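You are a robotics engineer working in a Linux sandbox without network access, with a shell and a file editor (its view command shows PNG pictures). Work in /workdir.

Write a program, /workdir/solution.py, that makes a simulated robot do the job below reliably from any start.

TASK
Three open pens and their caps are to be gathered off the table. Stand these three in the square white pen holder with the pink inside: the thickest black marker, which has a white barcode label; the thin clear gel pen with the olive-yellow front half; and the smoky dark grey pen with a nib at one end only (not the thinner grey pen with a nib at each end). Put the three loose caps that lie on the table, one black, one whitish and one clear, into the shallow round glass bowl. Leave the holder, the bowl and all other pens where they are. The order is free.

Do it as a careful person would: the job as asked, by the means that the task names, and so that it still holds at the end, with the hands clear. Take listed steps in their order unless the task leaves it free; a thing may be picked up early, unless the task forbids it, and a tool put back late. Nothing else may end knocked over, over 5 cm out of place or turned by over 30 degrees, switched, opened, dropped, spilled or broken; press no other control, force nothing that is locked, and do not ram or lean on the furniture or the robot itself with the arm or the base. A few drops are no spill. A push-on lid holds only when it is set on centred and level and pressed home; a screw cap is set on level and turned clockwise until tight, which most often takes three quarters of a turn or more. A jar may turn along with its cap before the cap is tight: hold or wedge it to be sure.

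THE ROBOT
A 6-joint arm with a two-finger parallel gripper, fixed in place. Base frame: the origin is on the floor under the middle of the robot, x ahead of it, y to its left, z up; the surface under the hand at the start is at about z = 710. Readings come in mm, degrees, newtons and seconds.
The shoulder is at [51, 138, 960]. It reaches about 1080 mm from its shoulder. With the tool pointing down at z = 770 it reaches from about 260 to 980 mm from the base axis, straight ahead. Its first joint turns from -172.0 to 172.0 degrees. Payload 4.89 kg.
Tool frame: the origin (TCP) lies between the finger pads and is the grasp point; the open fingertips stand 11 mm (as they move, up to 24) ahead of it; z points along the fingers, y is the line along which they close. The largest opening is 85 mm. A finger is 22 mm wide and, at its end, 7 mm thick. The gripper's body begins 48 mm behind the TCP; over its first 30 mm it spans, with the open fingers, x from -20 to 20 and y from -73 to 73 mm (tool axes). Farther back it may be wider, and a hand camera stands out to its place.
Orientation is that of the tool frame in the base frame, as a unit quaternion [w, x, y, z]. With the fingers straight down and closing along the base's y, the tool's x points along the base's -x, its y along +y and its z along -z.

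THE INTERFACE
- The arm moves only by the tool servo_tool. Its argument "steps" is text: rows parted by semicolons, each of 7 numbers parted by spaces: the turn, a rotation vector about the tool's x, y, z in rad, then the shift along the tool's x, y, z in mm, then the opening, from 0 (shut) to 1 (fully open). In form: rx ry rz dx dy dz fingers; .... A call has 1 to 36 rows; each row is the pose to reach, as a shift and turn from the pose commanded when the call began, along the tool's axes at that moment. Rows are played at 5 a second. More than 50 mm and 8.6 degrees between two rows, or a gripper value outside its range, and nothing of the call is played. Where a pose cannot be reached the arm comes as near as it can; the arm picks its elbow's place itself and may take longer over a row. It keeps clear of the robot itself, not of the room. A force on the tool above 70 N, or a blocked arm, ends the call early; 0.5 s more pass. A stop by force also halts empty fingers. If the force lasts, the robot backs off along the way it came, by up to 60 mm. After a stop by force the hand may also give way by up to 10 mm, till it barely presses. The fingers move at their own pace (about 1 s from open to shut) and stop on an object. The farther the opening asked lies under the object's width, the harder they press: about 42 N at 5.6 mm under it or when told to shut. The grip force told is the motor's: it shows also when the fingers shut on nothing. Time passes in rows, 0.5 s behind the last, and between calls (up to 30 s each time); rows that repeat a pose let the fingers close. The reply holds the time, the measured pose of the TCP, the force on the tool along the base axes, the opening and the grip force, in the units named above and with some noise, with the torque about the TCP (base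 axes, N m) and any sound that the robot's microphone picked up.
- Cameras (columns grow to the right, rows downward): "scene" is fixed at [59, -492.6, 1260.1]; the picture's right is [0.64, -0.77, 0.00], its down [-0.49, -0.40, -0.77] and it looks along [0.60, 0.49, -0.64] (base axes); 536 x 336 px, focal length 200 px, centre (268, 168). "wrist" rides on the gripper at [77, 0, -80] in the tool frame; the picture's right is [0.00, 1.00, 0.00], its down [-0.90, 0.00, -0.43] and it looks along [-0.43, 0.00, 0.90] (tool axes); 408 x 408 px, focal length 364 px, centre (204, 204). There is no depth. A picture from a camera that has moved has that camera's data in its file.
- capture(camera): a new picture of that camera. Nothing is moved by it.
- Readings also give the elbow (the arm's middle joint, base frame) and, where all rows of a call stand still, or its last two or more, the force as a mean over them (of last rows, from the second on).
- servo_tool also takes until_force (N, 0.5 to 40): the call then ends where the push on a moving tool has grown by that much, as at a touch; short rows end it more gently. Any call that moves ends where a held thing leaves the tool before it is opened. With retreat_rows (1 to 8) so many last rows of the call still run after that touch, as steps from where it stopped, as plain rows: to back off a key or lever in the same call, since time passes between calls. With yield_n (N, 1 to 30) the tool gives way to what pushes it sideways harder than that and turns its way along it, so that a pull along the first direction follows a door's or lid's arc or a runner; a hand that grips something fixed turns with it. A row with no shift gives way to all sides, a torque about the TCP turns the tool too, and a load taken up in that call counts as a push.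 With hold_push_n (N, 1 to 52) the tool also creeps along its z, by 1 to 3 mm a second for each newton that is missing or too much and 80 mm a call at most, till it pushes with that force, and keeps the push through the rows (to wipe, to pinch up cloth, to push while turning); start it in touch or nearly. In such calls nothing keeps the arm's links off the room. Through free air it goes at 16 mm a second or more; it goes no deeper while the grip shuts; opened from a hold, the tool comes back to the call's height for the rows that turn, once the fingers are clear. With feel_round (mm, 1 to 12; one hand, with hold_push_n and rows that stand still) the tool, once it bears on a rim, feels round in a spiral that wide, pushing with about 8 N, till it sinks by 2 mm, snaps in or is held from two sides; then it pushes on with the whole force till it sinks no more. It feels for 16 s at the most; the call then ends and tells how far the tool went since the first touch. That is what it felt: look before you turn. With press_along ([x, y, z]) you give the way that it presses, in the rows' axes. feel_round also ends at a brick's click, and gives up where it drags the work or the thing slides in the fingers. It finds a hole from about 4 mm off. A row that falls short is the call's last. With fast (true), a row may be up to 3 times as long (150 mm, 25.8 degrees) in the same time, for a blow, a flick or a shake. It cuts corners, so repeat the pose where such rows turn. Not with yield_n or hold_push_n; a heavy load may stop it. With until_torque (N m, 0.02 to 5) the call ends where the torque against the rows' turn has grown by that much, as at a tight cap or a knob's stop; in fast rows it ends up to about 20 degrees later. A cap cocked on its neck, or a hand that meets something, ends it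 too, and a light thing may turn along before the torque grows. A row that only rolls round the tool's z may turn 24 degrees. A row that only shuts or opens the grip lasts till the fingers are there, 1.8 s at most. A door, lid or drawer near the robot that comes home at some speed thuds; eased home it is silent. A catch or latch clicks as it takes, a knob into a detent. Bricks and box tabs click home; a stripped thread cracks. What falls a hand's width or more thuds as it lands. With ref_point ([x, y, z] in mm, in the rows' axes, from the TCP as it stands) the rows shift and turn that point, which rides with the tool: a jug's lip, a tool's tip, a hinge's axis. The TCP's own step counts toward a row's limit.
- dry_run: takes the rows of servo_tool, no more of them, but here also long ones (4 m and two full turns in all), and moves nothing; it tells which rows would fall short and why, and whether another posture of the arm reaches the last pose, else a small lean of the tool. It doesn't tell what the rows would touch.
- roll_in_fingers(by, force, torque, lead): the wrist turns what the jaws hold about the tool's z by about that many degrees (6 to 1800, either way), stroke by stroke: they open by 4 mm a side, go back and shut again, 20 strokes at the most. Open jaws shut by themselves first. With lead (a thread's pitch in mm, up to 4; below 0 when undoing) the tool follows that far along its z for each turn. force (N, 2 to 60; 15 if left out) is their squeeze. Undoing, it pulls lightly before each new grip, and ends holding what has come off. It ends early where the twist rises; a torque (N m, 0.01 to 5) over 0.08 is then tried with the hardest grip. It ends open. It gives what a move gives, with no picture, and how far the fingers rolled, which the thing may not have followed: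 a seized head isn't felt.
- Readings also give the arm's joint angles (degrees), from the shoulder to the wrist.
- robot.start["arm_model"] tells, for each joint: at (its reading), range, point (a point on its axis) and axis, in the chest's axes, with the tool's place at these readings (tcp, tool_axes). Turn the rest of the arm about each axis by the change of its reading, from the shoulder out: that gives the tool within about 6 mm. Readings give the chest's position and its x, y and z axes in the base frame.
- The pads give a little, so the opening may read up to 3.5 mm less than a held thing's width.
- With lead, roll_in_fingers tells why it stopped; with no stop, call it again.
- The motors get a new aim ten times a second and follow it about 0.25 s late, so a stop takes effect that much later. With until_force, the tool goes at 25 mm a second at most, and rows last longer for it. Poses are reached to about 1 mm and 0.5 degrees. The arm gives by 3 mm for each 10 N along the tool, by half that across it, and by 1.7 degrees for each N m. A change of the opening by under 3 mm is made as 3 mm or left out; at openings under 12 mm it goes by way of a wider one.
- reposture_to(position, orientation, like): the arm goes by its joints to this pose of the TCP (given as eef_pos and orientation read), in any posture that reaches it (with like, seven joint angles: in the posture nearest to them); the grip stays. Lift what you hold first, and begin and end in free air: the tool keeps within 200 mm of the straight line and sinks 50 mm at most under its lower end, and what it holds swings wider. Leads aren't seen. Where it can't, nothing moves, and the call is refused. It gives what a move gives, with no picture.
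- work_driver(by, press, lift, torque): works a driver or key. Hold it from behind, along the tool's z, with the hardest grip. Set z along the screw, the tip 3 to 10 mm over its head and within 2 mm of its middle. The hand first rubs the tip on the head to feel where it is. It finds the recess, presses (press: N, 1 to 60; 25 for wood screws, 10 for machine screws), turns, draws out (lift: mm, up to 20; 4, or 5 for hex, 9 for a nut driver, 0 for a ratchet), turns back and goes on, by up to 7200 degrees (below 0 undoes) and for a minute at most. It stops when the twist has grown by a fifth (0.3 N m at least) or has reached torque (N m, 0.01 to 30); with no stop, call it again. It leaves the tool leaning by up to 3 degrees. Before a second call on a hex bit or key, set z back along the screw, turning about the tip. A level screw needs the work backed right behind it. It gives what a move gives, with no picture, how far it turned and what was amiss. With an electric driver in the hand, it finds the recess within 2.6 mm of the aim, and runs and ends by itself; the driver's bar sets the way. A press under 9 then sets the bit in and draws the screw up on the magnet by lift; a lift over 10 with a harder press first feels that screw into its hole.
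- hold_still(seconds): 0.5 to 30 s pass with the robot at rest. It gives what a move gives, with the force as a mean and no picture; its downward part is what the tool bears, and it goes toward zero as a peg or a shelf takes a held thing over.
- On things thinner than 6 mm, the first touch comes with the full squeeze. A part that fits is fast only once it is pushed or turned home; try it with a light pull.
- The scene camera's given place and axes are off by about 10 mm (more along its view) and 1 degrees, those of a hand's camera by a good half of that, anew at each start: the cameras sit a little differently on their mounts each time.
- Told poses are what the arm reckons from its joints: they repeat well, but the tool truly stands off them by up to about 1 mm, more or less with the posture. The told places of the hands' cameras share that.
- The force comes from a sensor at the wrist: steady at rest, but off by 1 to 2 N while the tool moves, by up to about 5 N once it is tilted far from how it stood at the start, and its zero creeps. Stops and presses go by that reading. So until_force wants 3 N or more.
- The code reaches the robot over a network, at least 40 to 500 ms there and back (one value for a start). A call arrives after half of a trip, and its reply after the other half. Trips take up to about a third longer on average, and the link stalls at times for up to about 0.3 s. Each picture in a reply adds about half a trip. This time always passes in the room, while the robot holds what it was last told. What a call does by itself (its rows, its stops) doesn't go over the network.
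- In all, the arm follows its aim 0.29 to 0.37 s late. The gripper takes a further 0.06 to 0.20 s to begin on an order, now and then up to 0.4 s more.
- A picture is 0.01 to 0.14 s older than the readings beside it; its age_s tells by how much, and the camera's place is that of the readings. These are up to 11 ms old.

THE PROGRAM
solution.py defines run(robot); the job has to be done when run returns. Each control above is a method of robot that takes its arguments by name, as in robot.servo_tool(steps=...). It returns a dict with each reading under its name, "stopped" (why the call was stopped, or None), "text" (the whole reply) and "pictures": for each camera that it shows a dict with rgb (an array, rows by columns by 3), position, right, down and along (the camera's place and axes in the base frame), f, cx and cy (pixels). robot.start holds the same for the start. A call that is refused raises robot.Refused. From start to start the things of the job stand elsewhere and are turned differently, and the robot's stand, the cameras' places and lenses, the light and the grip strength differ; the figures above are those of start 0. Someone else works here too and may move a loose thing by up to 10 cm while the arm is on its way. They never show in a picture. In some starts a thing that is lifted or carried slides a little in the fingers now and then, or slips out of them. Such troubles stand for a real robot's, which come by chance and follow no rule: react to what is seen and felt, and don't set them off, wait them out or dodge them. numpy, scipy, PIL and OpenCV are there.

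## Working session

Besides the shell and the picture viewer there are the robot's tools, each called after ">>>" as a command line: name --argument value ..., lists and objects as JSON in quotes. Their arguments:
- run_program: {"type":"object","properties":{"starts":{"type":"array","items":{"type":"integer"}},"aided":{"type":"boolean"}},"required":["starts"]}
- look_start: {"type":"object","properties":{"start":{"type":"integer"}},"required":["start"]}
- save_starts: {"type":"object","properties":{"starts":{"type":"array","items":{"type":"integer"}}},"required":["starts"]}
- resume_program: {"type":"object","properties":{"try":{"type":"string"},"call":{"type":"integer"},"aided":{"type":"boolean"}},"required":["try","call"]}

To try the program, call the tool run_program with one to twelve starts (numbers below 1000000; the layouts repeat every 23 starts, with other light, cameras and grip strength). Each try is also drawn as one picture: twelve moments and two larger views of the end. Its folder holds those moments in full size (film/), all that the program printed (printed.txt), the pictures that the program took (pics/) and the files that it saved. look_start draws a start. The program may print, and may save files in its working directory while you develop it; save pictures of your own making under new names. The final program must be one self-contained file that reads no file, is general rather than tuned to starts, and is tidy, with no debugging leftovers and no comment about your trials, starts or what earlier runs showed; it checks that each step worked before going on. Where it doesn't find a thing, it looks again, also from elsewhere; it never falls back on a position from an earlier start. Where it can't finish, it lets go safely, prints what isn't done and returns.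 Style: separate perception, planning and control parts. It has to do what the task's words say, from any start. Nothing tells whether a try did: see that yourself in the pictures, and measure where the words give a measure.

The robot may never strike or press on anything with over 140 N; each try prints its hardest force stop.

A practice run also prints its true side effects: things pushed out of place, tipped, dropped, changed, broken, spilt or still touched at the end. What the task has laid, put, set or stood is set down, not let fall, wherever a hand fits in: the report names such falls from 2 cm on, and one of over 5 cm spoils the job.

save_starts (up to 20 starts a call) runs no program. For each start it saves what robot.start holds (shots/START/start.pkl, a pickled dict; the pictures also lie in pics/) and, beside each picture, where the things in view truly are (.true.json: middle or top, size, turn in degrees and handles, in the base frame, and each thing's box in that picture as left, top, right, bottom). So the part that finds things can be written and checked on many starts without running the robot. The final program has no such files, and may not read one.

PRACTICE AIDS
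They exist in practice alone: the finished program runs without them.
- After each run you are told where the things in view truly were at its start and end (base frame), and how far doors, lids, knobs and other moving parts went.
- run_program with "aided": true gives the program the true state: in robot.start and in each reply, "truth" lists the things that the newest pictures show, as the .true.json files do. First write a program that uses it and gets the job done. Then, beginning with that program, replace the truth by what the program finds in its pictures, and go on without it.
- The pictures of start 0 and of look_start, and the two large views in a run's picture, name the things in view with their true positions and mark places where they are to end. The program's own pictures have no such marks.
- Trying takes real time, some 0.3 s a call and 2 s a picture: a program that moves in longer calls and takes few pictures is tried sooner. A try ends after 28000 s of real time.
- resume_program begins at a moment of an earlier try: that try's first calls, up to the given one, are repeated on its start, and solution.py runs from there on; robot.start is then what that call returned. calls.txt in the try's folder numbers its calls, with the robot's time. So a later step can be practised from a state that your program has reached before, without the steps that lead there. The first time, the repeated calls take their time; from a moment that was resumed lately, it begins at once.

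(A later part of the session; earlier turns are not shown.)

View /workdir/v/scene0.png

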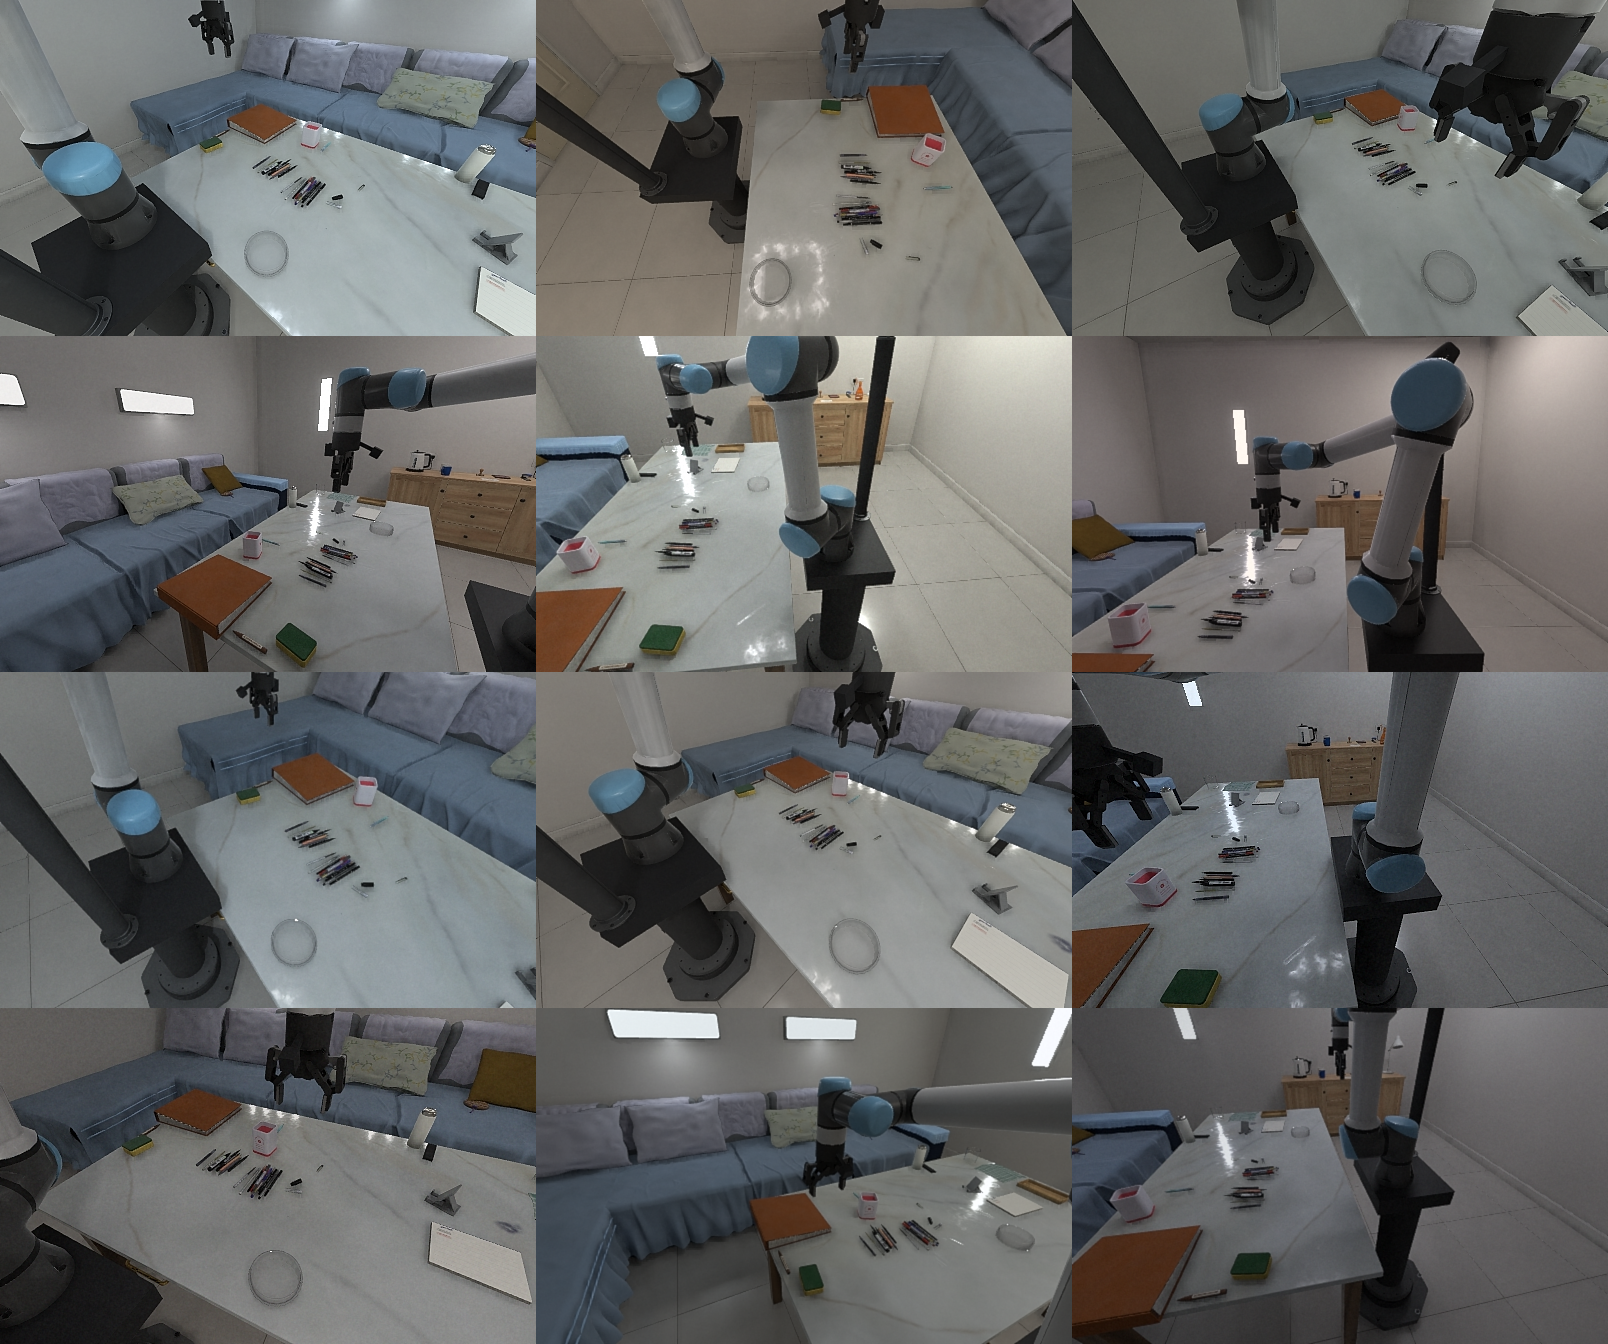

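```bash
cd /workdir; python3 -c "
import pickle,json
names={}
for s in range(40):
    T={}
    for c in ('scene','wrist'):
        for th in json.load(open(f'shots/{s}/pics/000_{c}.true.json'))['things']: T[th['name']]=th
    m=T['thick black marker']['centre']
    for n,th in T.items():
        names.setdefault(n,set()).add((th['centre'][0]-m[0],th['centre'][1]-m[1],th['centre'][2],th.get('yaw'),tuple(th.get('size',()))))
    if s<23: print(s,m[:2],'holder',T['pen holder']['centre'][:2],T['pen holder']['yaw'],'bowl',T['frosted glass bowl']['centre'][:2])
for n,v in names.items():
    if n not in ('pen holder','frosted glass bowl'): print(n,len(v),sorted(v)[0])
"
```

```text
0 [582.0, -97.0] holder [857.0, -121.0] 6.0 bowl [262.0, -325.0]
1 [632.0, -97.0] holder [915.0, -58.0] -120.0 bowl [305.0, -476.0]
2 [582.0, -47.0] holder [856.0, 8.0] 156.0 bowl [393.0, -595.0]
3 [632.0, -97.0] holder [938.0, -65.0] -161.0 bowl [462.0, -636.0]
4 [632.0, -97.0] holder [961.0, -84.0] -168.0 bowl [354.0, -586.0]
5 [632.0, -97.0] holder [898.0, -36.0] -171.0 bowl [412.0, -412.0]
6 [582.0, -97.0] holder [931.0, -61.0] 137.0 bowl [275.0, -411.0]
7 [582.0, -97.0] holder [885.0, -100.0] 40.0 bowl [286.0, -606.0]
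8 [582.0, -97.0] holder [755.0, -68.0] 165.0 bowl [366.0, -668.0]
9 [632.0, -47.0] holder [776.0, -158.0] 174.0 bowl [308.0, -410.0]
10 [632.0, -97.0] holder [801.0, -155.0] 153.0 bowl [420.0, -604.0]
11 [632.0, -97.0] holder [1008.0, -75.0] 16.0 bowl [395.0, -695.0]
12 [632.0, -97.0] holder [794.0, -91.0] 75.0 bowl [327.0, -299.0]
13 [632.0, -97.0] holder [862.0, -88.0] -153.0 bowl [278.0, -523.0]
14 [582.0, -97.0] holder [733.0, -206.0] 89.0 bowl [251.0, -296.0]
15 [682.0, -97.0] holder [923.0, -46.0] -78.0 bowl [329.0, -319.0]
16 [632.0, -97.0] holder [996.0, -110.0] 53.0 bowl [419.0, -634.0]
17 [682.0, -97.0] holder [867.0, -39.0] -170.0 bowl [344.0, -557.0]
18 [682.0, -47.0] holder [877.0, -11.0] 30.0 bowl [360.0, -542.0]
19 [632.0, -97.0] holder [901.0, -45.0] -41.0 bowl [331.0, -590.0]
20 [582.0, -97.0] holder [833.0, -105.0] -167.0 bowl [370.0, -442.0]
21 [632.0, -47.0] holder [913.0, 0.0] 40.0 bowl [451.0, -363.0]
22 [632.0, -147.0] holder [805.0, -184.0] 60.0 bowl [330.0, -561.0]
thick black marker 1 (0.0, 0.0, 718.0, -97.0, (16.0, 16.0, 122.0))
thick marker cap 2 (10.0, -291.0, 717.0, -125.0, (17.0, 15.0, 38.0))
grey rollerball pen 1 (2.0, 62.0, 715.0, -92.0, (10.0, 10.0, 116.0))
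rollerball cap 1 (-28.0, -295.0, 715.0, 12.0, (14.0, 12.0, 54.0))
olive gel pen 1 (1.0, 26.0, 714.0, -94.0, (8.0, 8.0, 134.0))
sponge 1 (-62.0, 337.0, 726.0, None, ())
dried-out brown marker 1 (55.0, 393.0, 717.0, -90.0, (13.0, 13.0, 118.0))
long double marker cap 1 (-30.0, -20.0, 716.0, 81.0, (11.0, 12.0, 42.0))
broad pen nib 1 (-56.0, -37.0, 714.0, None, ())
black brush pen 1 (41.0, -19.0, 715.0, -98.0, (9.0, 9.0, 124.0))
peach gel pen 1 (14.0, -38.0, 715.0, -99.0, (9.0, 9.0, 118.0))
black double marker 1 (35.0, -31.0, 715.0, -99.0, (10.0, 10.0, 90.0))
grey twin-tip pen 2 (5.0, -48.0, 714.0, -100.0, (9.0, 9.0, 112.0))
black sign pen 2 (25.0, -65.0, 715.0, -99.0, (10.0, 10.0, 120.0))
olive gel pen cap 1 (118.0, -339.0, 714.0, 81.0, (11.0, 9.0, 44.0))
frosted gel pen 2 (-32.0, -123.0, 714.0, -97.0, (8.0, 8.0, 127.0))
short grey twin marker cap 2 (-72.0, -180.0, 721.0, 92.0, (9.0, 9.0, 27.0))
blue gel pen 1 (-42.0, -189.0, 719.0, -89.0, (8.0, 8.0, 147.0))
grey twin marker 1 (-8.0, -177.0, 721.0, -88.0, (9.0, 9.0, 101.0))
short red twin marker cap 1 (-74.0, -173.0, 714.0, 92.0, (9.0, 9.0, 27.0))
short fine liner cap 1 (-76.0, -202.0, 714.0, 90.0, (8.0, 8.0, 27.0))
short black twin marker cap 2 (-74.0, -222.0, 714.0, 90.0, (9.0, 8.0, 27.0))
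red gel pen 2 (-40.0, -183.0, 714.0, -88.0, (8.0, 8.0, 134.0))
white gel pen 1 (-46.0, -147.0, 714.0, -90.0, (8.0, 8.0, 135.0))
album cover 2 (273.0, 289.0, 748.0, None, ())
photo album 1 (273.0, 291.0, 734.0, -91.0, (286.0, 288.0, 49.0))
black gel pen 1 (-34.0, -211.0, 714.0, -90.0, (8.0, 8.0, 142.0))
black twin marker 2 (-10.0, -222.0, 714.0, -90.0, (8.0, 8.0, 101.0))
black fine liner 1 (-11.0, -202.0, 714.0, -90.0, (8.0, 8.0, 102.0))
black charcoal pencil 1 (-24.0, -162.0, 714.0, -88.0, (8.0, 8.0, 139.0))
red twin marker 1 (-10.0, -171.0, 715.0, -88.0, (9.0, 9.0, 102.0))
long grey twin marker cap 1 (31.0, -176.0, 722.0, -88.0, (10.0, 11.0, 40.0))
white gel pen cap 1 (8.0, -147.0, 714.0, -90.0, (11.0, 9.0, 44.0))
```

```bash
cd /workdir; python3 -c "
import cv2,numpy as np
ims=[cv2.imread(f'shots/{s}/pics/000_wrist.png') for s in range(0,12)]
rows=[np.hstack(ims[i*4:i*4+4]) for i in range(3)]
cv2.imwrite(f'v/wrist0.png',np.vstack(rows))
"
```

```text
(no output)
```

View /workdir/v/wrist0.png

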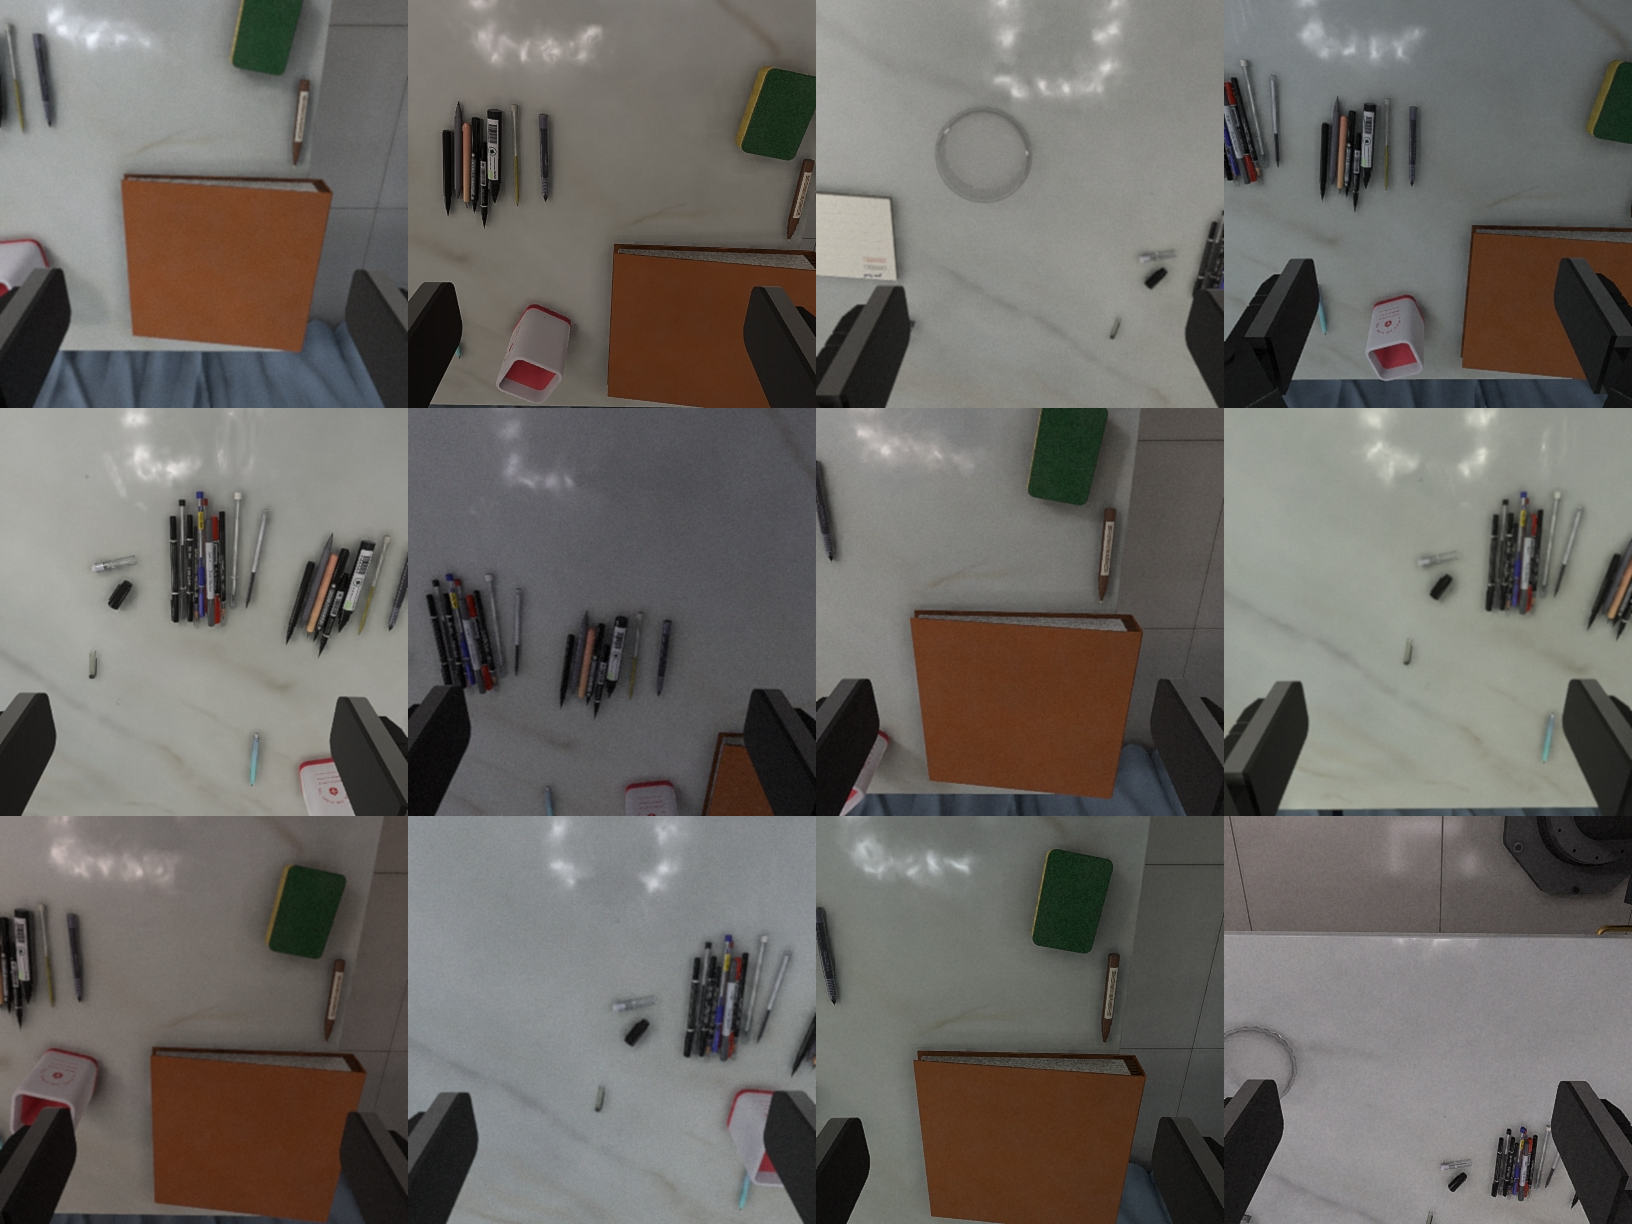

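```bash
cd /workdir; cat > solution.py <<'EOF'
import numpy as np, pickle, time
from scipy.spatial.transform import Rotation as Rot, Slerp

def pose(r):
    w,x,y,z=r['orientation']
    return np.array(r['eef_pos'],float), Rot.from_quat([x,y,z,w]).as_matrix()
DOWN=np.diag([-1.,1,-1])
def ori(yaw=0,pitch=0):
    return Rot.from_euler('z',yaw,degrees=True).as_matrix()@Rot.from_euler('y',-pitch,degrees=True).as_matrix()@DOWN
class Arm:
    def __init__(s,robot):
        s.robot=robot; s.r=robot.start; s.open=1.
    def move(s,p,R,open=None,step=40,settle=2,**kw):
        if open is not None: s.open=open
        p0,R0=pose(s.r)
        d=R0.T@(np.array(p)-p0); rv=Rot.from_matrix(R0.T@R).as_rotvec()
        n=int(max(1,np.ceil(np.linalg.norm(d)/step),np.ceil(np.degrees(np.linalg.norm(rv))/8)))
        rows=[np.r_[rv*min(k,n)/n,d*min(k,n)/n,s.open] for k in range(1,n+1+settle)]
        s.r=s.robot.servo_tool(steps='; '.join(' '.join('%.5f'%v for v in r) for r in rows),**kw)
        p1,R1=pose(s.r)
        print('move',np.round(p,1),'->',p1,'rot err',np.degrees(Rot.from_matrix(R1.T@R).magnitude()).round(2),s.r['stopped'],list(s.r['pictures']),s.r['time_s'],s.r['finger_gap'],s.r['ft_force'],s.r.get('joint angles'))
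        return s.r
def run(robot):
    a=Arm(robot)
    T={t['name']:t for t in robot.start['truth']} if isinstance(robot.start['truth'],list) else robot.start['truth']
    print(robot.start.keys()); print(list(T))
    m=np.array(T['thick black marker']['centre'])
    out=[]
    def look(c,h,yaw=0,open=1):
        R=ori(yaw,-25.5)
        cam=np.array([c[0],c[1],710+h])
        a.move(cam-R@np.array([77,0,-80]),R,open)
        r=robot.capture(camera='wrist'); out.append(r)
    look(m+[0,-150,0],450)
    print(a.r['text']); print(a.r.keys()); print(out[-1]['text'])
    look(m+[0,20,0],200)
    look(m+[0,-180,0],200)
    look(m+[-10,-290,0],170)
    look(m+[118,-339,0],170)
    look(T['frosted glass bowl']['centre'],300)
    h=np.array(T['pen holder']['centre'])
    a.move(h+[-50,0,170],ori(0,0)); out.append(robot.capture(camera='wrist'))
    a.move(m+[-100,-150,100],ori(0,0),open=0,settle=8); out.append(robot.capture(camera='wrist'))
    a.move(m+[-150,-150,30],ori(0,0),open=0)
    a.move(m+[-150,-150,-10],ori(0,0),open=0,step=3,until_force=4); print(a.r['text'])
    out.append(robot.capture(camera='wrist')); out.append(robot.capture(camera='scene'))
    a.move(m+[-150,-150,50],ori(0,0),open=0)
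    print(robot.dry_run(steps='0 0 0 -600 0 0 1; 0 0 0 -700 0 0 1')['text'])
    pickle.dump(out,open('out.pkl','wb'))
EOF
```

```text
(no output)
```

>>> run_program --starts '[0]' --aided true

```text
start 0: the program ran to its end; ended at 30 s after 22 calls; force stops 0; side effects: none; picture: runs/003_start0/film.png
truly, at the start (base frame, mm): thick black marker middle [582.0, -97.0, 718.0], turned -97.0 degrees; pen holder middle [857.0, -121.0, 761.0], turned 6.0 degrees; thick marker cap middle [592.0, -388.0, 717.0], turned -125.0 degrees; frosted glass bowl middle [262.0, -325.0, 730.0], turned 160.0 degrees; grey rollerball pen middle [584.0, -35.0, 715.0], turned -92.0 degrees; rollerball cap middle [554.0, -392.0, 715.0], turned 12.0 degrees; olive gel pen middle [583.0, -71.0, 714.0], turned -94.0 degrees; sponge middle [520.0, 240.0, 726.0]; dried-out brown marker middle [637.0, 296.0, 717.0], turned -90.0 degrees
truly, at the end (base frame, mm): thick black marker middle [582.0, -97.0, 718.0], turned -97.0 degrees; pen holder middle [857.0, -121.0, 761.0], turned 6.0 degrees; thick marker cap middle [592.0, -388.0, 717.0], turned -125.0 degrees; frosted glass bowl middle [262.0, -325.0, 730.0], turned 160.0 degrees; rollerball cap middle [554.0, -392.0, 715.0], turned 12.0 degrees; short fine liner cap middle [506.0, -299.0, 714.0], turned 90.0 degrees; white gel pen middle [536.0, -244.0, 714.0], turned -90.0 degrees; blue gel pen middle [540.0, -286.0, 719.0], turned -89.0 degrees; short black twin marker cap middle [508.0, -319.0, 714.0], turned 90.0 degrees; red gel pen middle [542.0, -280.0, 714.0], turned -88.0 degrees; frosted gel pen middle [550.0, -220.0, 714.0], turned -97.0 degrees; black charcoal pencil middle [558.0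, -259.0, 714.0], turned -88.0 degrees; black gel pen middle [548.0, -308.0, 714.0], turned -90.0 degrees; grey twin marker middle [574.0, -274.0, 721.0], turned -88.0 degrees; dark sketching pencil middle [569.0, -291.0, 714.0], turned -90.0 degrees; black fine liner middle [571.0, -299.0, 714.0], turned -90.0 degrees
truly, parts that move: broad pen nib turns from 0 (shut) to 2 (open) degrees: 0 at the start, 0 to 0 on the way, 0 at the end; left table drawer slides from 0 (shut) to 280 (open) mm: -0 at the start, -0 to -0 on the way, -0 at the end; album cover turns from 0 (shut) to 178 (open) degrees: -0 at the start, -0 to -0 on the way, -0 at the end; pen button slides from 0 (shut) to 5 (open) mm: -0 at the start, -0 to -0 on the way, -0 at the end
ue', 'finger_gap', 'gripper_force', 'joint angles', 'elbow', "joints allow a turn about the tool's z of", 'chest position', 'chest axes', 'truth', 'pictures'])
taken
move [617.1 -77.  804.6] -> [616.6 -76.7 804.7] rot err 0.15 None [] 6.1 85.0 [-1.3, -0.2, 0.4] [-18.2, 36.1, 0.0, 91.4, 103.0, 97.8, -16.5]
move [ 617.1 -277.   804.6] -> [ 617.  -277.   804.1] rot err 0.42 None [] 8.5 85.0 [-0.2, 0.2, 0.4] [-33.4, 42.0, 0.0, 81.6, 102.0, 103.9, -31.1]
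move [ 607.1 -387.   774.6] -> [ 607.  -387.   774.3] rot err 0.19 None [] 10.3 85.0 [-1.2, 1.1, 0.7] [-40.9, 49.1, 0.0, 73.5, 102.7, 106.4, -38.0]
move [ 735.1 -436.   774.6] -> [ 734.8 -436.5  775.4] rot err 0.4 None [] 12.4 85.0 [-0.6, 1.0, 0.1] [-38.0, 71.4, 0.0, 28.4, 79.1, 105.0, -35.3]
move [ 297.1 -325.   904.6] -> [ 296.8 -324.   904.2] rot err 0.15 None [] 16.0 85.0 [-0.5, 0.1, 1.2] [-60.1, 5.6, 0.0, 121.6, 113.9, 111.9, -57.5]
move [ 807. -121.  931.] -> [ 806.8 -120.2  929.7] rot err 0.43 None [] 20.0 85.0 [0.2, 0.4, 0.3] [-19.3, 39.6, 0.0, 67.6, 107.0, 90.3, -19.4]
move [ 482. -247.  818.] -> [ 483.6 -246.6  816.1] rot err 0.34 None [] 24.4 0.0 [0.2, -0.1, -0.3] [-46.2, 17.5, 0.0, 124.2, 141.7, 89.8, -46.4]
move [ 432. -247.  748.] -> [ 431.3 -246.6  748.2] rot err 0.43 None [] 26.3 0.0 [0.2, 0.4, 0.3] [-51.2, 23.4, 0.0, 133.2, 156.7, 89.8, -50.9]
move [ 432. -247.  708.] -> [ 431.8 -247.2  734.2] rot err 0.43 stopped in row 7: the force on the tool changed by as much as was asked; the commanded pose now lies on the row's line, as far along as the tool got [] 28.3 0.0 [-0.2, 0.0, 1.5] [-51.2, 25.9, 0.0, 133.2, 159.2, 89.8, -50.9]
time_s: 28.3
eef_pos: [431.8, -247.2, 734.2]
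orientation: [0.002, 0.003, 1.0, 0.001]
ft_force: [-0.2, 0.0, 1.5]
wrist_torque: [0.01, -0.03, 0.01]
finger_gap: 0.0
gripper_force: 32.4
joint angles: [-51.2, 25.9, 0.0, 133.2, 159.2, 89.8, -50.9]
elbow: [182.0, -140.0, 1342.1]
joints allow a turn about the tool's z of: [220.0, -120.0]
chest position: [0.1, -0.3, 960.0]
chest axes: [[1.0, 0.0, 0.0], [0.0, 1.0, 0.0], [0.0, 0.0, 1.0]]
stopped in row 7: the force on the tool changed by as much as was asked; the commanded pose now lies on the row's line, as far along as the tool got
move [ 432. -247.  768.] -> [ 431.6 -246.9  768. ] rot err 0.4 None [] 29.9 0.0 [0.6, 0.1, -0.2] [-50.9, 20.2, 0.0, 132.7, 152.9, 90.3, -51.1]
would fall short: row 1, 2 (row 1: joint 3 at its end (1 is at the shoulder); short by 80.0 mm and 0.0 degrees; no clear posture reaches the last pose from here)
```

```bash
cd /workdir; ls runs/003_start0 runs/003_start0/pics; head -c 2500 runs/003_start0/printed.txt; cat runs/003_start0/calls.txt | cut -c1-150 | head -30; python3 -c "
import cv2,numpy as np,glob
f=sorted(glob.glob('runs/003_start0/pics/*wrist.png'));print(f)
ims=[cv2.resize(cv2.imread(x),None,fx=1.3,fy=1.3,interpolation=cv2.INTER_CUBIC) for x in f[-9:]]
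rows=[np.hstack(ims[i*3:i*3+3]) for i in range(3)]
cv2.imwrite(f'v/a.png',np.vstack(rows))
"
```

```text
runs/003_start0:
calls.txt
film
film.png
out.pkl
pics
printed.txt
solution.py

runs/003_start0/pics:
000_scene.json
000_scene.png
000_wrist.json
000_wrist.png
002_wrist.json
002_wrist.png
005_wrist.json
005_wrist.png
007_wrist.json
007_wrist.png
009_wrist.json
009_wrist.png
012_wrist.json
012_wrist.png
014_wrist.json
014_wrist.png
017_wrist.json
017_wrist.png
019_wrist.json
019_wrist.png
023_wrist.json
023_wrist.png
024_scene.json
024_scene.png
dict_keys(['stopped', 'text', 'time_s', 'eef_pos', 'orientation', 'ft_force', 'wrist_torque', 'finger_gap', 'gripper_force', 'joint angles', 'elbow', 'chest position', 'chest axes', 'truth', 'pictures', 'arm_model'])
['thick black marker', 'pen holder', 'thick marker cap', 'frosted glass bowl', 'grey rollerball pen', 'rollerball cap', 'olive gel pen', 'sponge', 'dried-out brown marker']
move [ 617.1 -247.  1054.6] -> [ 617.  -246.9 1054.9] rot err 0.15 None [] 3.3 85.0 [-1.2, -0.2, 0.1] [-31.5, 29.4, 0.0, 63.4, 70.8, 102.9, -28.9]
time_s: 3.3
eef_pos: [617.0, -246.9, 1054.9]
orientation: [-0.22, 0.001, 0.976, 0.0]
ft_force: [-1.2, -0.2, 0.1]
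mean force: [-1.49, -0.55, 0.02]
wrist_torque: [0.01, -0.13, 0.03]
finger_gap: 85.0
gripper_force: 0.0
joint angles: [-31.5, 29.4, 0.0, 63.4, 70.8, 102.9, -28.9]
elbow: [240.9, -102.9, 1330.1]
joints allow a turn about the tool's z of: [200.0, -140.0]
chest position: [0.1, -0.3, 960.0]
chest axes: [[1.0, -0.0001, 0.0], [0.0001, 1.0, 0.0], [0.0, 0.0, 1.0]]
dict_keys(['stopped', 'text', 'time_s', 'eef_pos', 'orientation', 'ft_force', 'mean force', 'wrist_torque', 'finger_gap', 'gripper_force', 'joint angles', 'elbow', "joints allow a turn about the tool's z of", 'chest position', 'chest axes', 'truth', 'pictures'])
taken
move [617.1 -77.  804.6] -> [616.6 -76.7 804.7] rot err 0.15 None [] 6.1 85.0 [-1.3, -0.2, 0.4] [-18.2, 36.1, 0.0, 91.4, 103.0, 97.8, -16.5]
move [ 617.1 -277.   804.6] -> [ 617.  -277.   804.1] rot err 0.42 None [] 8.5 85.0 [-0.2, 0.2, 0.4] [-33.4, 42.0, 0.0, 81.6, 102.0, 103.9, -31.1]
move [ 607.1 -387.   774.6] -> [ 607.  -387.   774.3] rot err 0.19 None [] 10.3 85.0 [-1.2, 1.1, 0.7] [-40.9, 49.1, 0.0, 73.5, 102.7, 106.4, -38.0]
move [ 735.1 -436.   774.6] -> [ 734.8 -436.5  775.4] rot err 0.4 None [] 12.4 85.0 [-0.6, 1.0, 0.1] [-38.0, 71.4, 0.0, 28.4, 79.1, 105.0, -35.3]
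move [ 297.1 -325.   904.6] -> [ 296.8 -324.   904.2] rot err 0.15 None [] 16.0 85.0 [-0.5, 0.1, 1.2] [-60.1, 5.6, 0.0, 121.6, 113.9, 111.9, -57.5]
move [ 807. -121.  931.] -> [ 806.8 -120.2  929.7] rot err 0.43 None [] 20.0 85.0 [0.2, 0.4, 0.3] [-19.3, 39.6, 0.0, 67.6, 107.0, 90.3, -19.4]
move [ 482. -247.  818.] -> [ 483.6 -246.6  816.1] rot err 0.34 None [] 24.4 0.0 [0.2, -0.1, -0.3] [-46.2, 17.5, 0.0, 124.2, 141.7, 89.8, -46.4]
move [ 432. -247.  748.] -> [ 431.3 -246.6  748.2] rot err 0.43 None [] 26.3 0.0 [0.2, 0.4, 0.3] [-51.2, 23.4, 0.0, 133.2, 156.7, 89.8, -50.9]
move [ 432. -247.  708.] -> [ 431.8 -247.2  734.2] rot err 0.41 3.3 s servo_tool
2 3.4 s capture
3 6.1 s servo_tool
4 6.2 s capture
5 8.5 s servo_tool
6 8.6 s capture
7 10.3 s servo_tool
8 10.4 s capture
9 12.4 s servo_tool
10 12.4 s capture
11 16.0 s servo_tool
12 16.1 s capture
13 20.0 s servo_tool
14 20.1 s capture
15 24.4 s servo_tool
16 24.5 s capture
17 26.3 s servo_tool
18 28.3 s servo_tool
19 28.4 s capture
20 28.6 s capture
21 29.9 s servo_tool
22 30.0 s dry_run
['runs/003_start0/pics/000_wrist.png', 'runs/003_start0/pics/002_wrist.png', 'runs/003_start0/pics/005_wrist.png', 'runs/003_start0/pics/007_wrist.png', 'runs/003_start0/pics/009_wrist.png', 'runs/003_start0/pics/012_wrist.png', 'runs/003_start0/pics/014_wrist.png', 'runs/003_start0/pics/017_wrist.png', 'runs/003_start0/pics/019_wrist.png', 'runs/003_start0/pics/023_wrist.png']
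```

View /workdir/v/a.png

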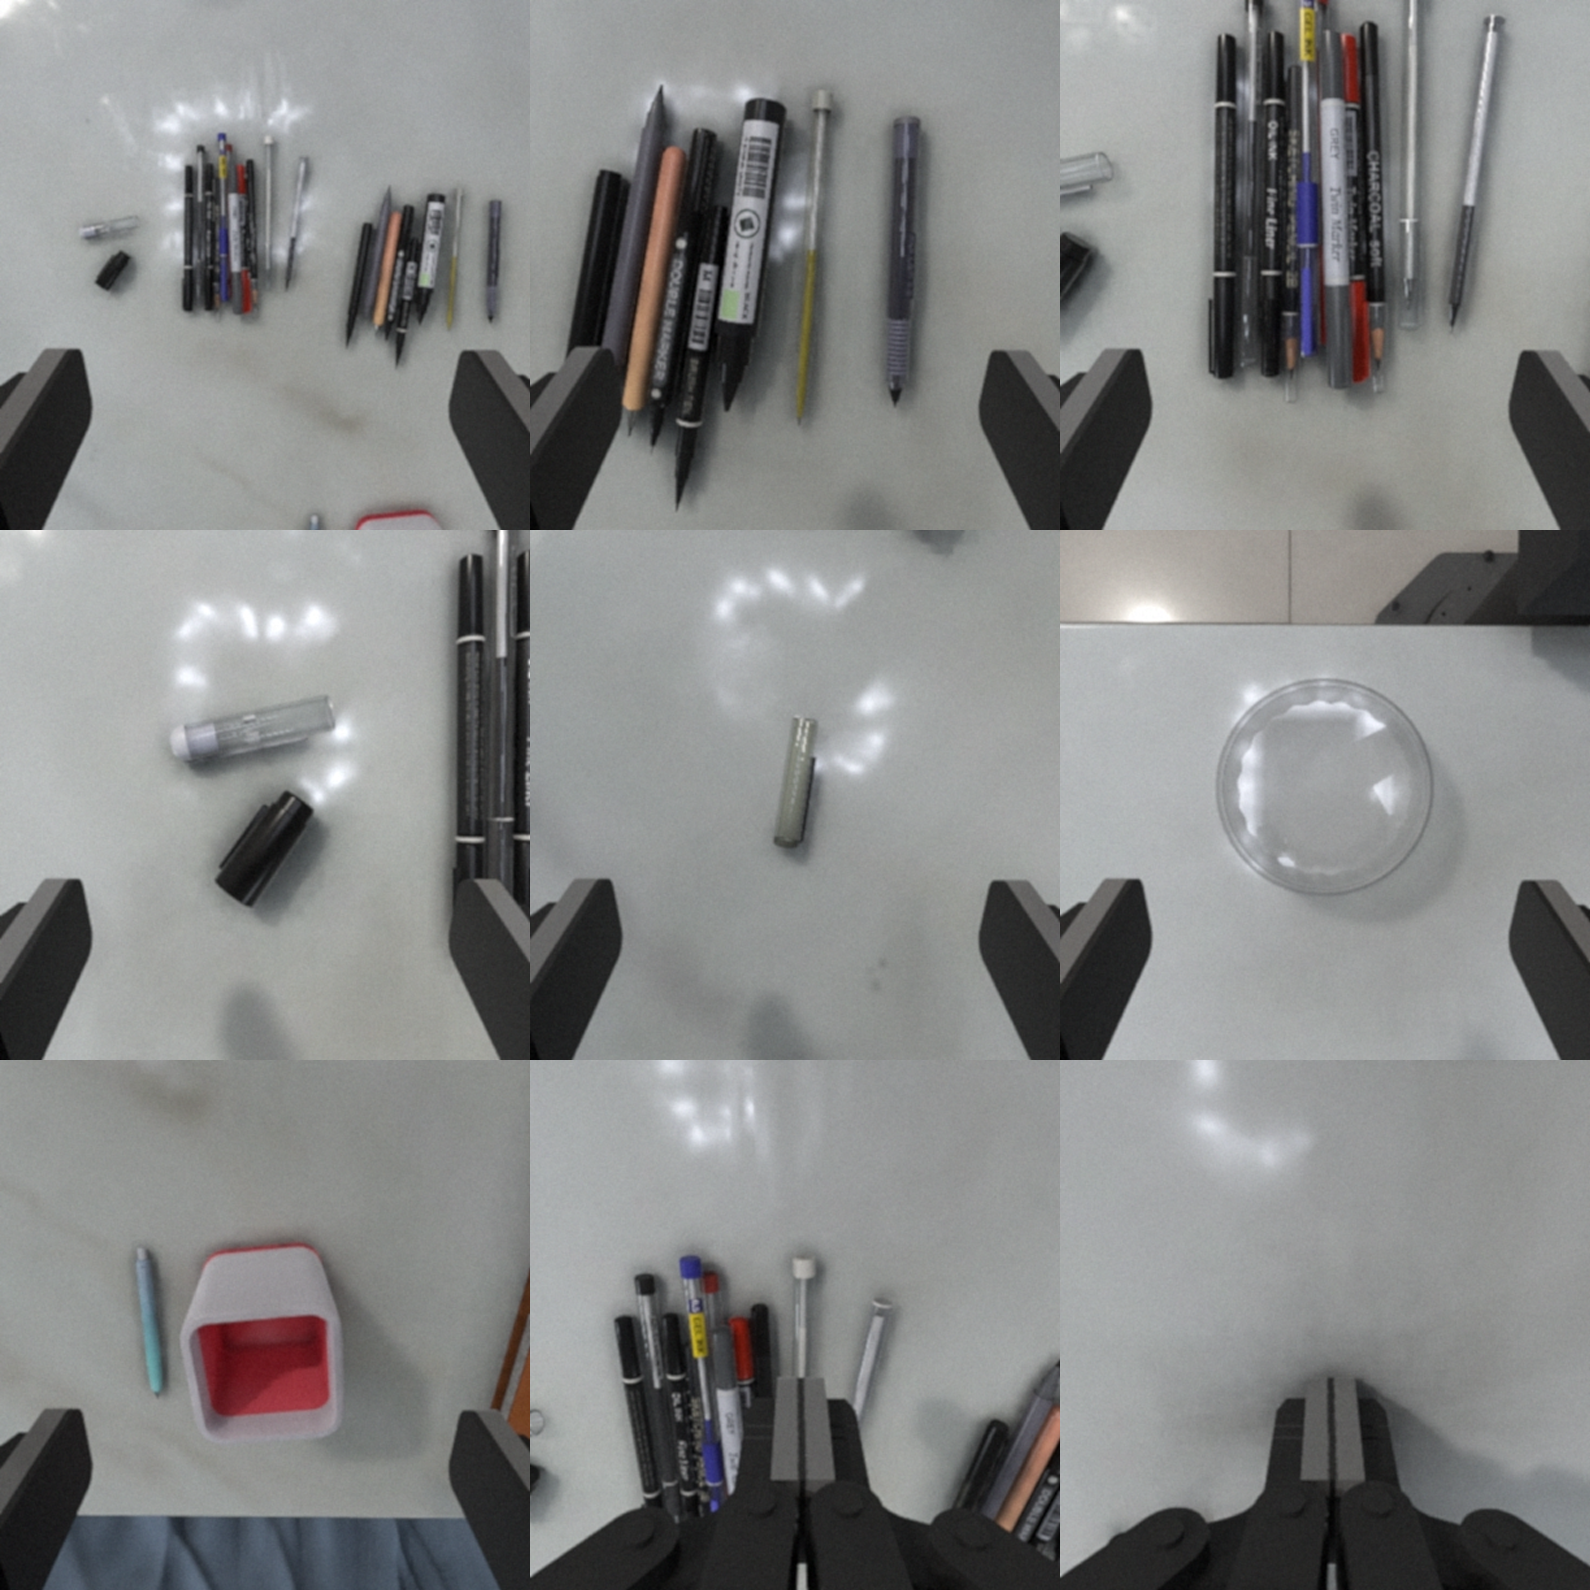

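```bash
cd /workdir; cat > solution.py <<'EOF'
import numpy as np, pickle, time
from scipy.spatial.transform import Rotation as Rot

CAM=np.array([77,0,-80.])
def pose(r):
    w,x,y,z=r['orientation']
    return np.array(r['eef_pos'],float), Rot.from_quat([x,y,z,w]).as_matrix()
DOWN=np.diag([-1.,1,-1])
def ori(a):
    return Rot.from_euler('ZXY',[a[0],a[2],-a[1]],degrees=True).as_matrix()@DOWN
def unit(a): return np.array([np.cos(np.radians(a)),np.sin(np.radians(a)),0])
class Arm:
    def __init__(s,robot):
        s.robot=robot; s.r=robot.start; s.gap=85.; s.ang=np.zeros(3); s.log=[]; s.T={}
        s.truth(s.r)
    def truth(s,r):
        for t in r.get('truth',[]): s.T[t['name']]=t
    def move(s,p,ang,gap=None,step=35,settle=2,ref=(0,0,0),**kw):
        if gap is not None: s.gap=gap
        ref=np.array(ref,float); ang=np.array(ang,float)
        p0,R0=pose(s.r); q0=p0+R0@ref; p=np.array(p,float)
        err=Rot.from_matrix(ori(s.ang).T@R0).as_rotvec()
        n=int(max(1,np.ceil((np.linalg.norm(p-q0)+np.linalg.norm(ref)*np.radians(np.abs(ang-s.ang).sum()))/step),np.ceil(np.abs(ang-s.ang).sum()/7.5)))
        P=[]
        for k in range(1,n+1+settle):
            t=min(k,n)/n; R=ori(s.ang+t*(ang-s.ang))@Rot.from_rotvec(err*(1-t)).as_matrix()
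            P.append((q0+t*(p-q0)-R@ref,R))
        for i in range(0,len(P),36):
            rows=[np.r_[Rot.from_matrix(R0.T@R).as_rotvec(),R0.T@(q-p0),s.gap/85] for q,R in P[i:i+36]]
            s.r=s.robot.servo_tool(steps='; '.join(' '.join('%.5f'%v for v in r) for r in rows),**kw)
            p0,R0=P[i:i+36][-1]
            if s.r['stopped']: break
        s.ang=ang
        p1,R1=pose(s.r)
        print('move',np.round(p,1),ang.round(0),'err',(p1+R1@ref-p).round(1),np.degrees(Rot.from_matrix(R1.T@ori(ang)).magnitude()).round(2),s.r['stopped'],'t',s.r['time_s'],'gap',s.r['finger_gap'],s.r['gripper_force'],s.r['ft_force'],s.r.get('joint angles'))
        return s.r
    def grip(s,gap):
        s.gap=gap
        s.r=s.robot.servo_tool(steps='0 0 0 0 0 0 %.4f; 0 0 0 0 0 0 %.4f'%(gap/85,gap/85))
        print('grip',gap,s.r['finger_gap'],s.r['gripper_force'],s.r['ft_force'],s.r['stopped'],s.r['time_s'])
    def look(s,tag,cam='wrist'):
        r=s.robot.capture(camera=cam); s.truth(r); s.log.append((tag,r)); return r
    def view(s,c,dist,yaw,pitch,gap=85):
        s.move(c,(yaw,pitch,0),gap,ref=CAM+dist*np.array([-.431,0,.902]))
def j1(p):
    return np.degrees(np.arctan2(p[1],p[0]-60)-np.arcsin(133/np.hypot(p[0]-60,p[1])))
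def wrap(a): return (a+180)%360-180
def run(robot):
    a=Arm(robot)
    try: job(a)
    finally: pickle.dump(a.log,open('log.pkl','wb'))
def job(a):
    T=a.T
    for x,y in [(700,50),(800,-300),(700,-550),(400,-550),(450,-250)]:
        a.view((x,y,710),480,np.degrees(np.arctan2(y,x)),-10); a.look('survey')
    B=25.
    for name,L,W,slot in [('grey rollerball pen',116,10,(8,13)),('olive gel pen',134,7.5,(8,-13)),('thick black marker',122,16,(0,0))]:
        t=T[name]; c=np.array(t['centre']); d=unit(t['yaw']+90)
        g=c-d*(L/2-8); g[2]=710
        yaw=j1(g)+np.clip(wrap(t['yaw']+270-j1(g)),-174,174)
        corner=np.array([-11,0,24.2])
        a.move(g+[0,0,130],(yaw,-B,0),85,ref=corner)
        a.move(g+[0,0,60],(yaw,-B,0),85,ref=corner); a.look('pre '+name)
        a.move(g+[0,0,22],(yaw,-B,0),W+4,ref=corner,settle=5)
        a.move(g+[0,0,22],(yaw,-B,0),ref=corner)
        a.move(g+[0,0,-3],(yaw,-B,0),ref=corner,step=2,until_force=3)
        p,R=pose(a.r); g=p+R@corner
        a.move(g+[0,0,.8],(yaw,-B,0),ref=corner); a.look('down '+name)
        a.grip(0)
        p,R=pose(a.r)
        nib=R.T@(c+d*L/2-p); ax=R.T@d
        a.move(g+[0,0,130],(yaw,-B,0),ref=corner,step=20); a.look('held '+name); print(T[name])
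        h=T['pen holder']; hc=np.array(h['centre']); az=np.degrees(np.arctan2(hc[1],hc[0]))
        hy=az+(h['yaw']-az+45)%90-45
        f=unit(hy); l=unit(hy+90)
        a.move(g+[0,0,130],(hy,-B,0),ref=corner)
        s=hc+f*slot[0]+l*slot[1]; s[2]=710
        roll=-np.sign(slot[1])*4
        ang=(hy,90-B-6,roll)
        a.move(s-f*60+[0,0,130],ang,ref=nib); a.look('near '+name); print(T[name])
        a.move(s+[0,0,120],ang,ref=nib); a.look('over '+name); a.look('over '+name,'scene')
        a.move(s+[0,0,30],ang,ref=nib,step=5,until_force=3)
        a.move(s+[0,0,-3],ang,ref=nib,step=2,until_force=3); a.look('in '+name); print(T[name])
        a.grip(W+8)
        p,R=pose(a.r)
        a.move(p-R[:,2]*40+[0,0,20],ang,step=10); a.look('out '+name); print(T[name])
        a.move(p-R[:,2]*60+[0,0,100],ang)
        a.view(hc+[0,0,50],230,az,5); a.look('after '+name); print(T[name],T['pen holder'])
    for name,L,W,slot in [('thick marker cap',38,17,(-22,-13)),('rollerball cap',54,14,(0,15)),('olive gel pen cap',44,11,(22,-13))]:
        t=T.get(name) or dict(centre=np.array(T['thick marker cap']['centre'])*0+m0+[108,-48,0],yaw=81)
        if name=='thick marker cap': m0=np.array(t['centre'])
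        g=np.array(t['centre'],float); g[2]=710
        yaw=j1(g)+(t['yaw']+90-j1(g)+90)%180-90
        tip=np.array([0,0,24.2])
        a.move(g+[0,0,130],(yaw,0,0),85,ref=tip)
        a.view(g,190,yaw,0); a.look('pre '+name)
        a.move(g+[0,0,22],(yaw,0,0),W+7,ref=tip,settle=5)
        a.move(g+[0,0,-3],(yaw,0,0),ref=tip,step=2,until_force=3)
        p,R=pose(a.r); g=p+R@tip
        a.move(g+[0,0,.8],(yaw,0,0),ref=tip); a.look('down '+name)
        a.grip(0)
        a.move(g+[0,0,70],(yaw,0,0),ref=tip,step=20); a.look('held '+name)
        b=np.array(T['frosted glass bowl']['centre']); b[2]=710; az=np.degrees(np.arctan2(b[1],b[0]))
        a.move(b+unit(az)*30+[0,0,100],(az,0,0),ref=tip); a.look('near '+name)
        s=b+unit(az)*slot[0]+unit(az+90)*slot[1]
        a.move(s+[0,0,50],(az,0,0),ref=tip)
        a.move(s+[0,0,-3],(az,0,0),ref=tip,step=3,until_force=3); a.look('in '+name)
        a.grip(W+6)
        a.move(s+[0,0,70],(az,0,0),ref=tip,step=15)
        a.view(b+[0,0,20],230,az,0); a.look('after '+name)
EOF
```

```text
(no output)
```

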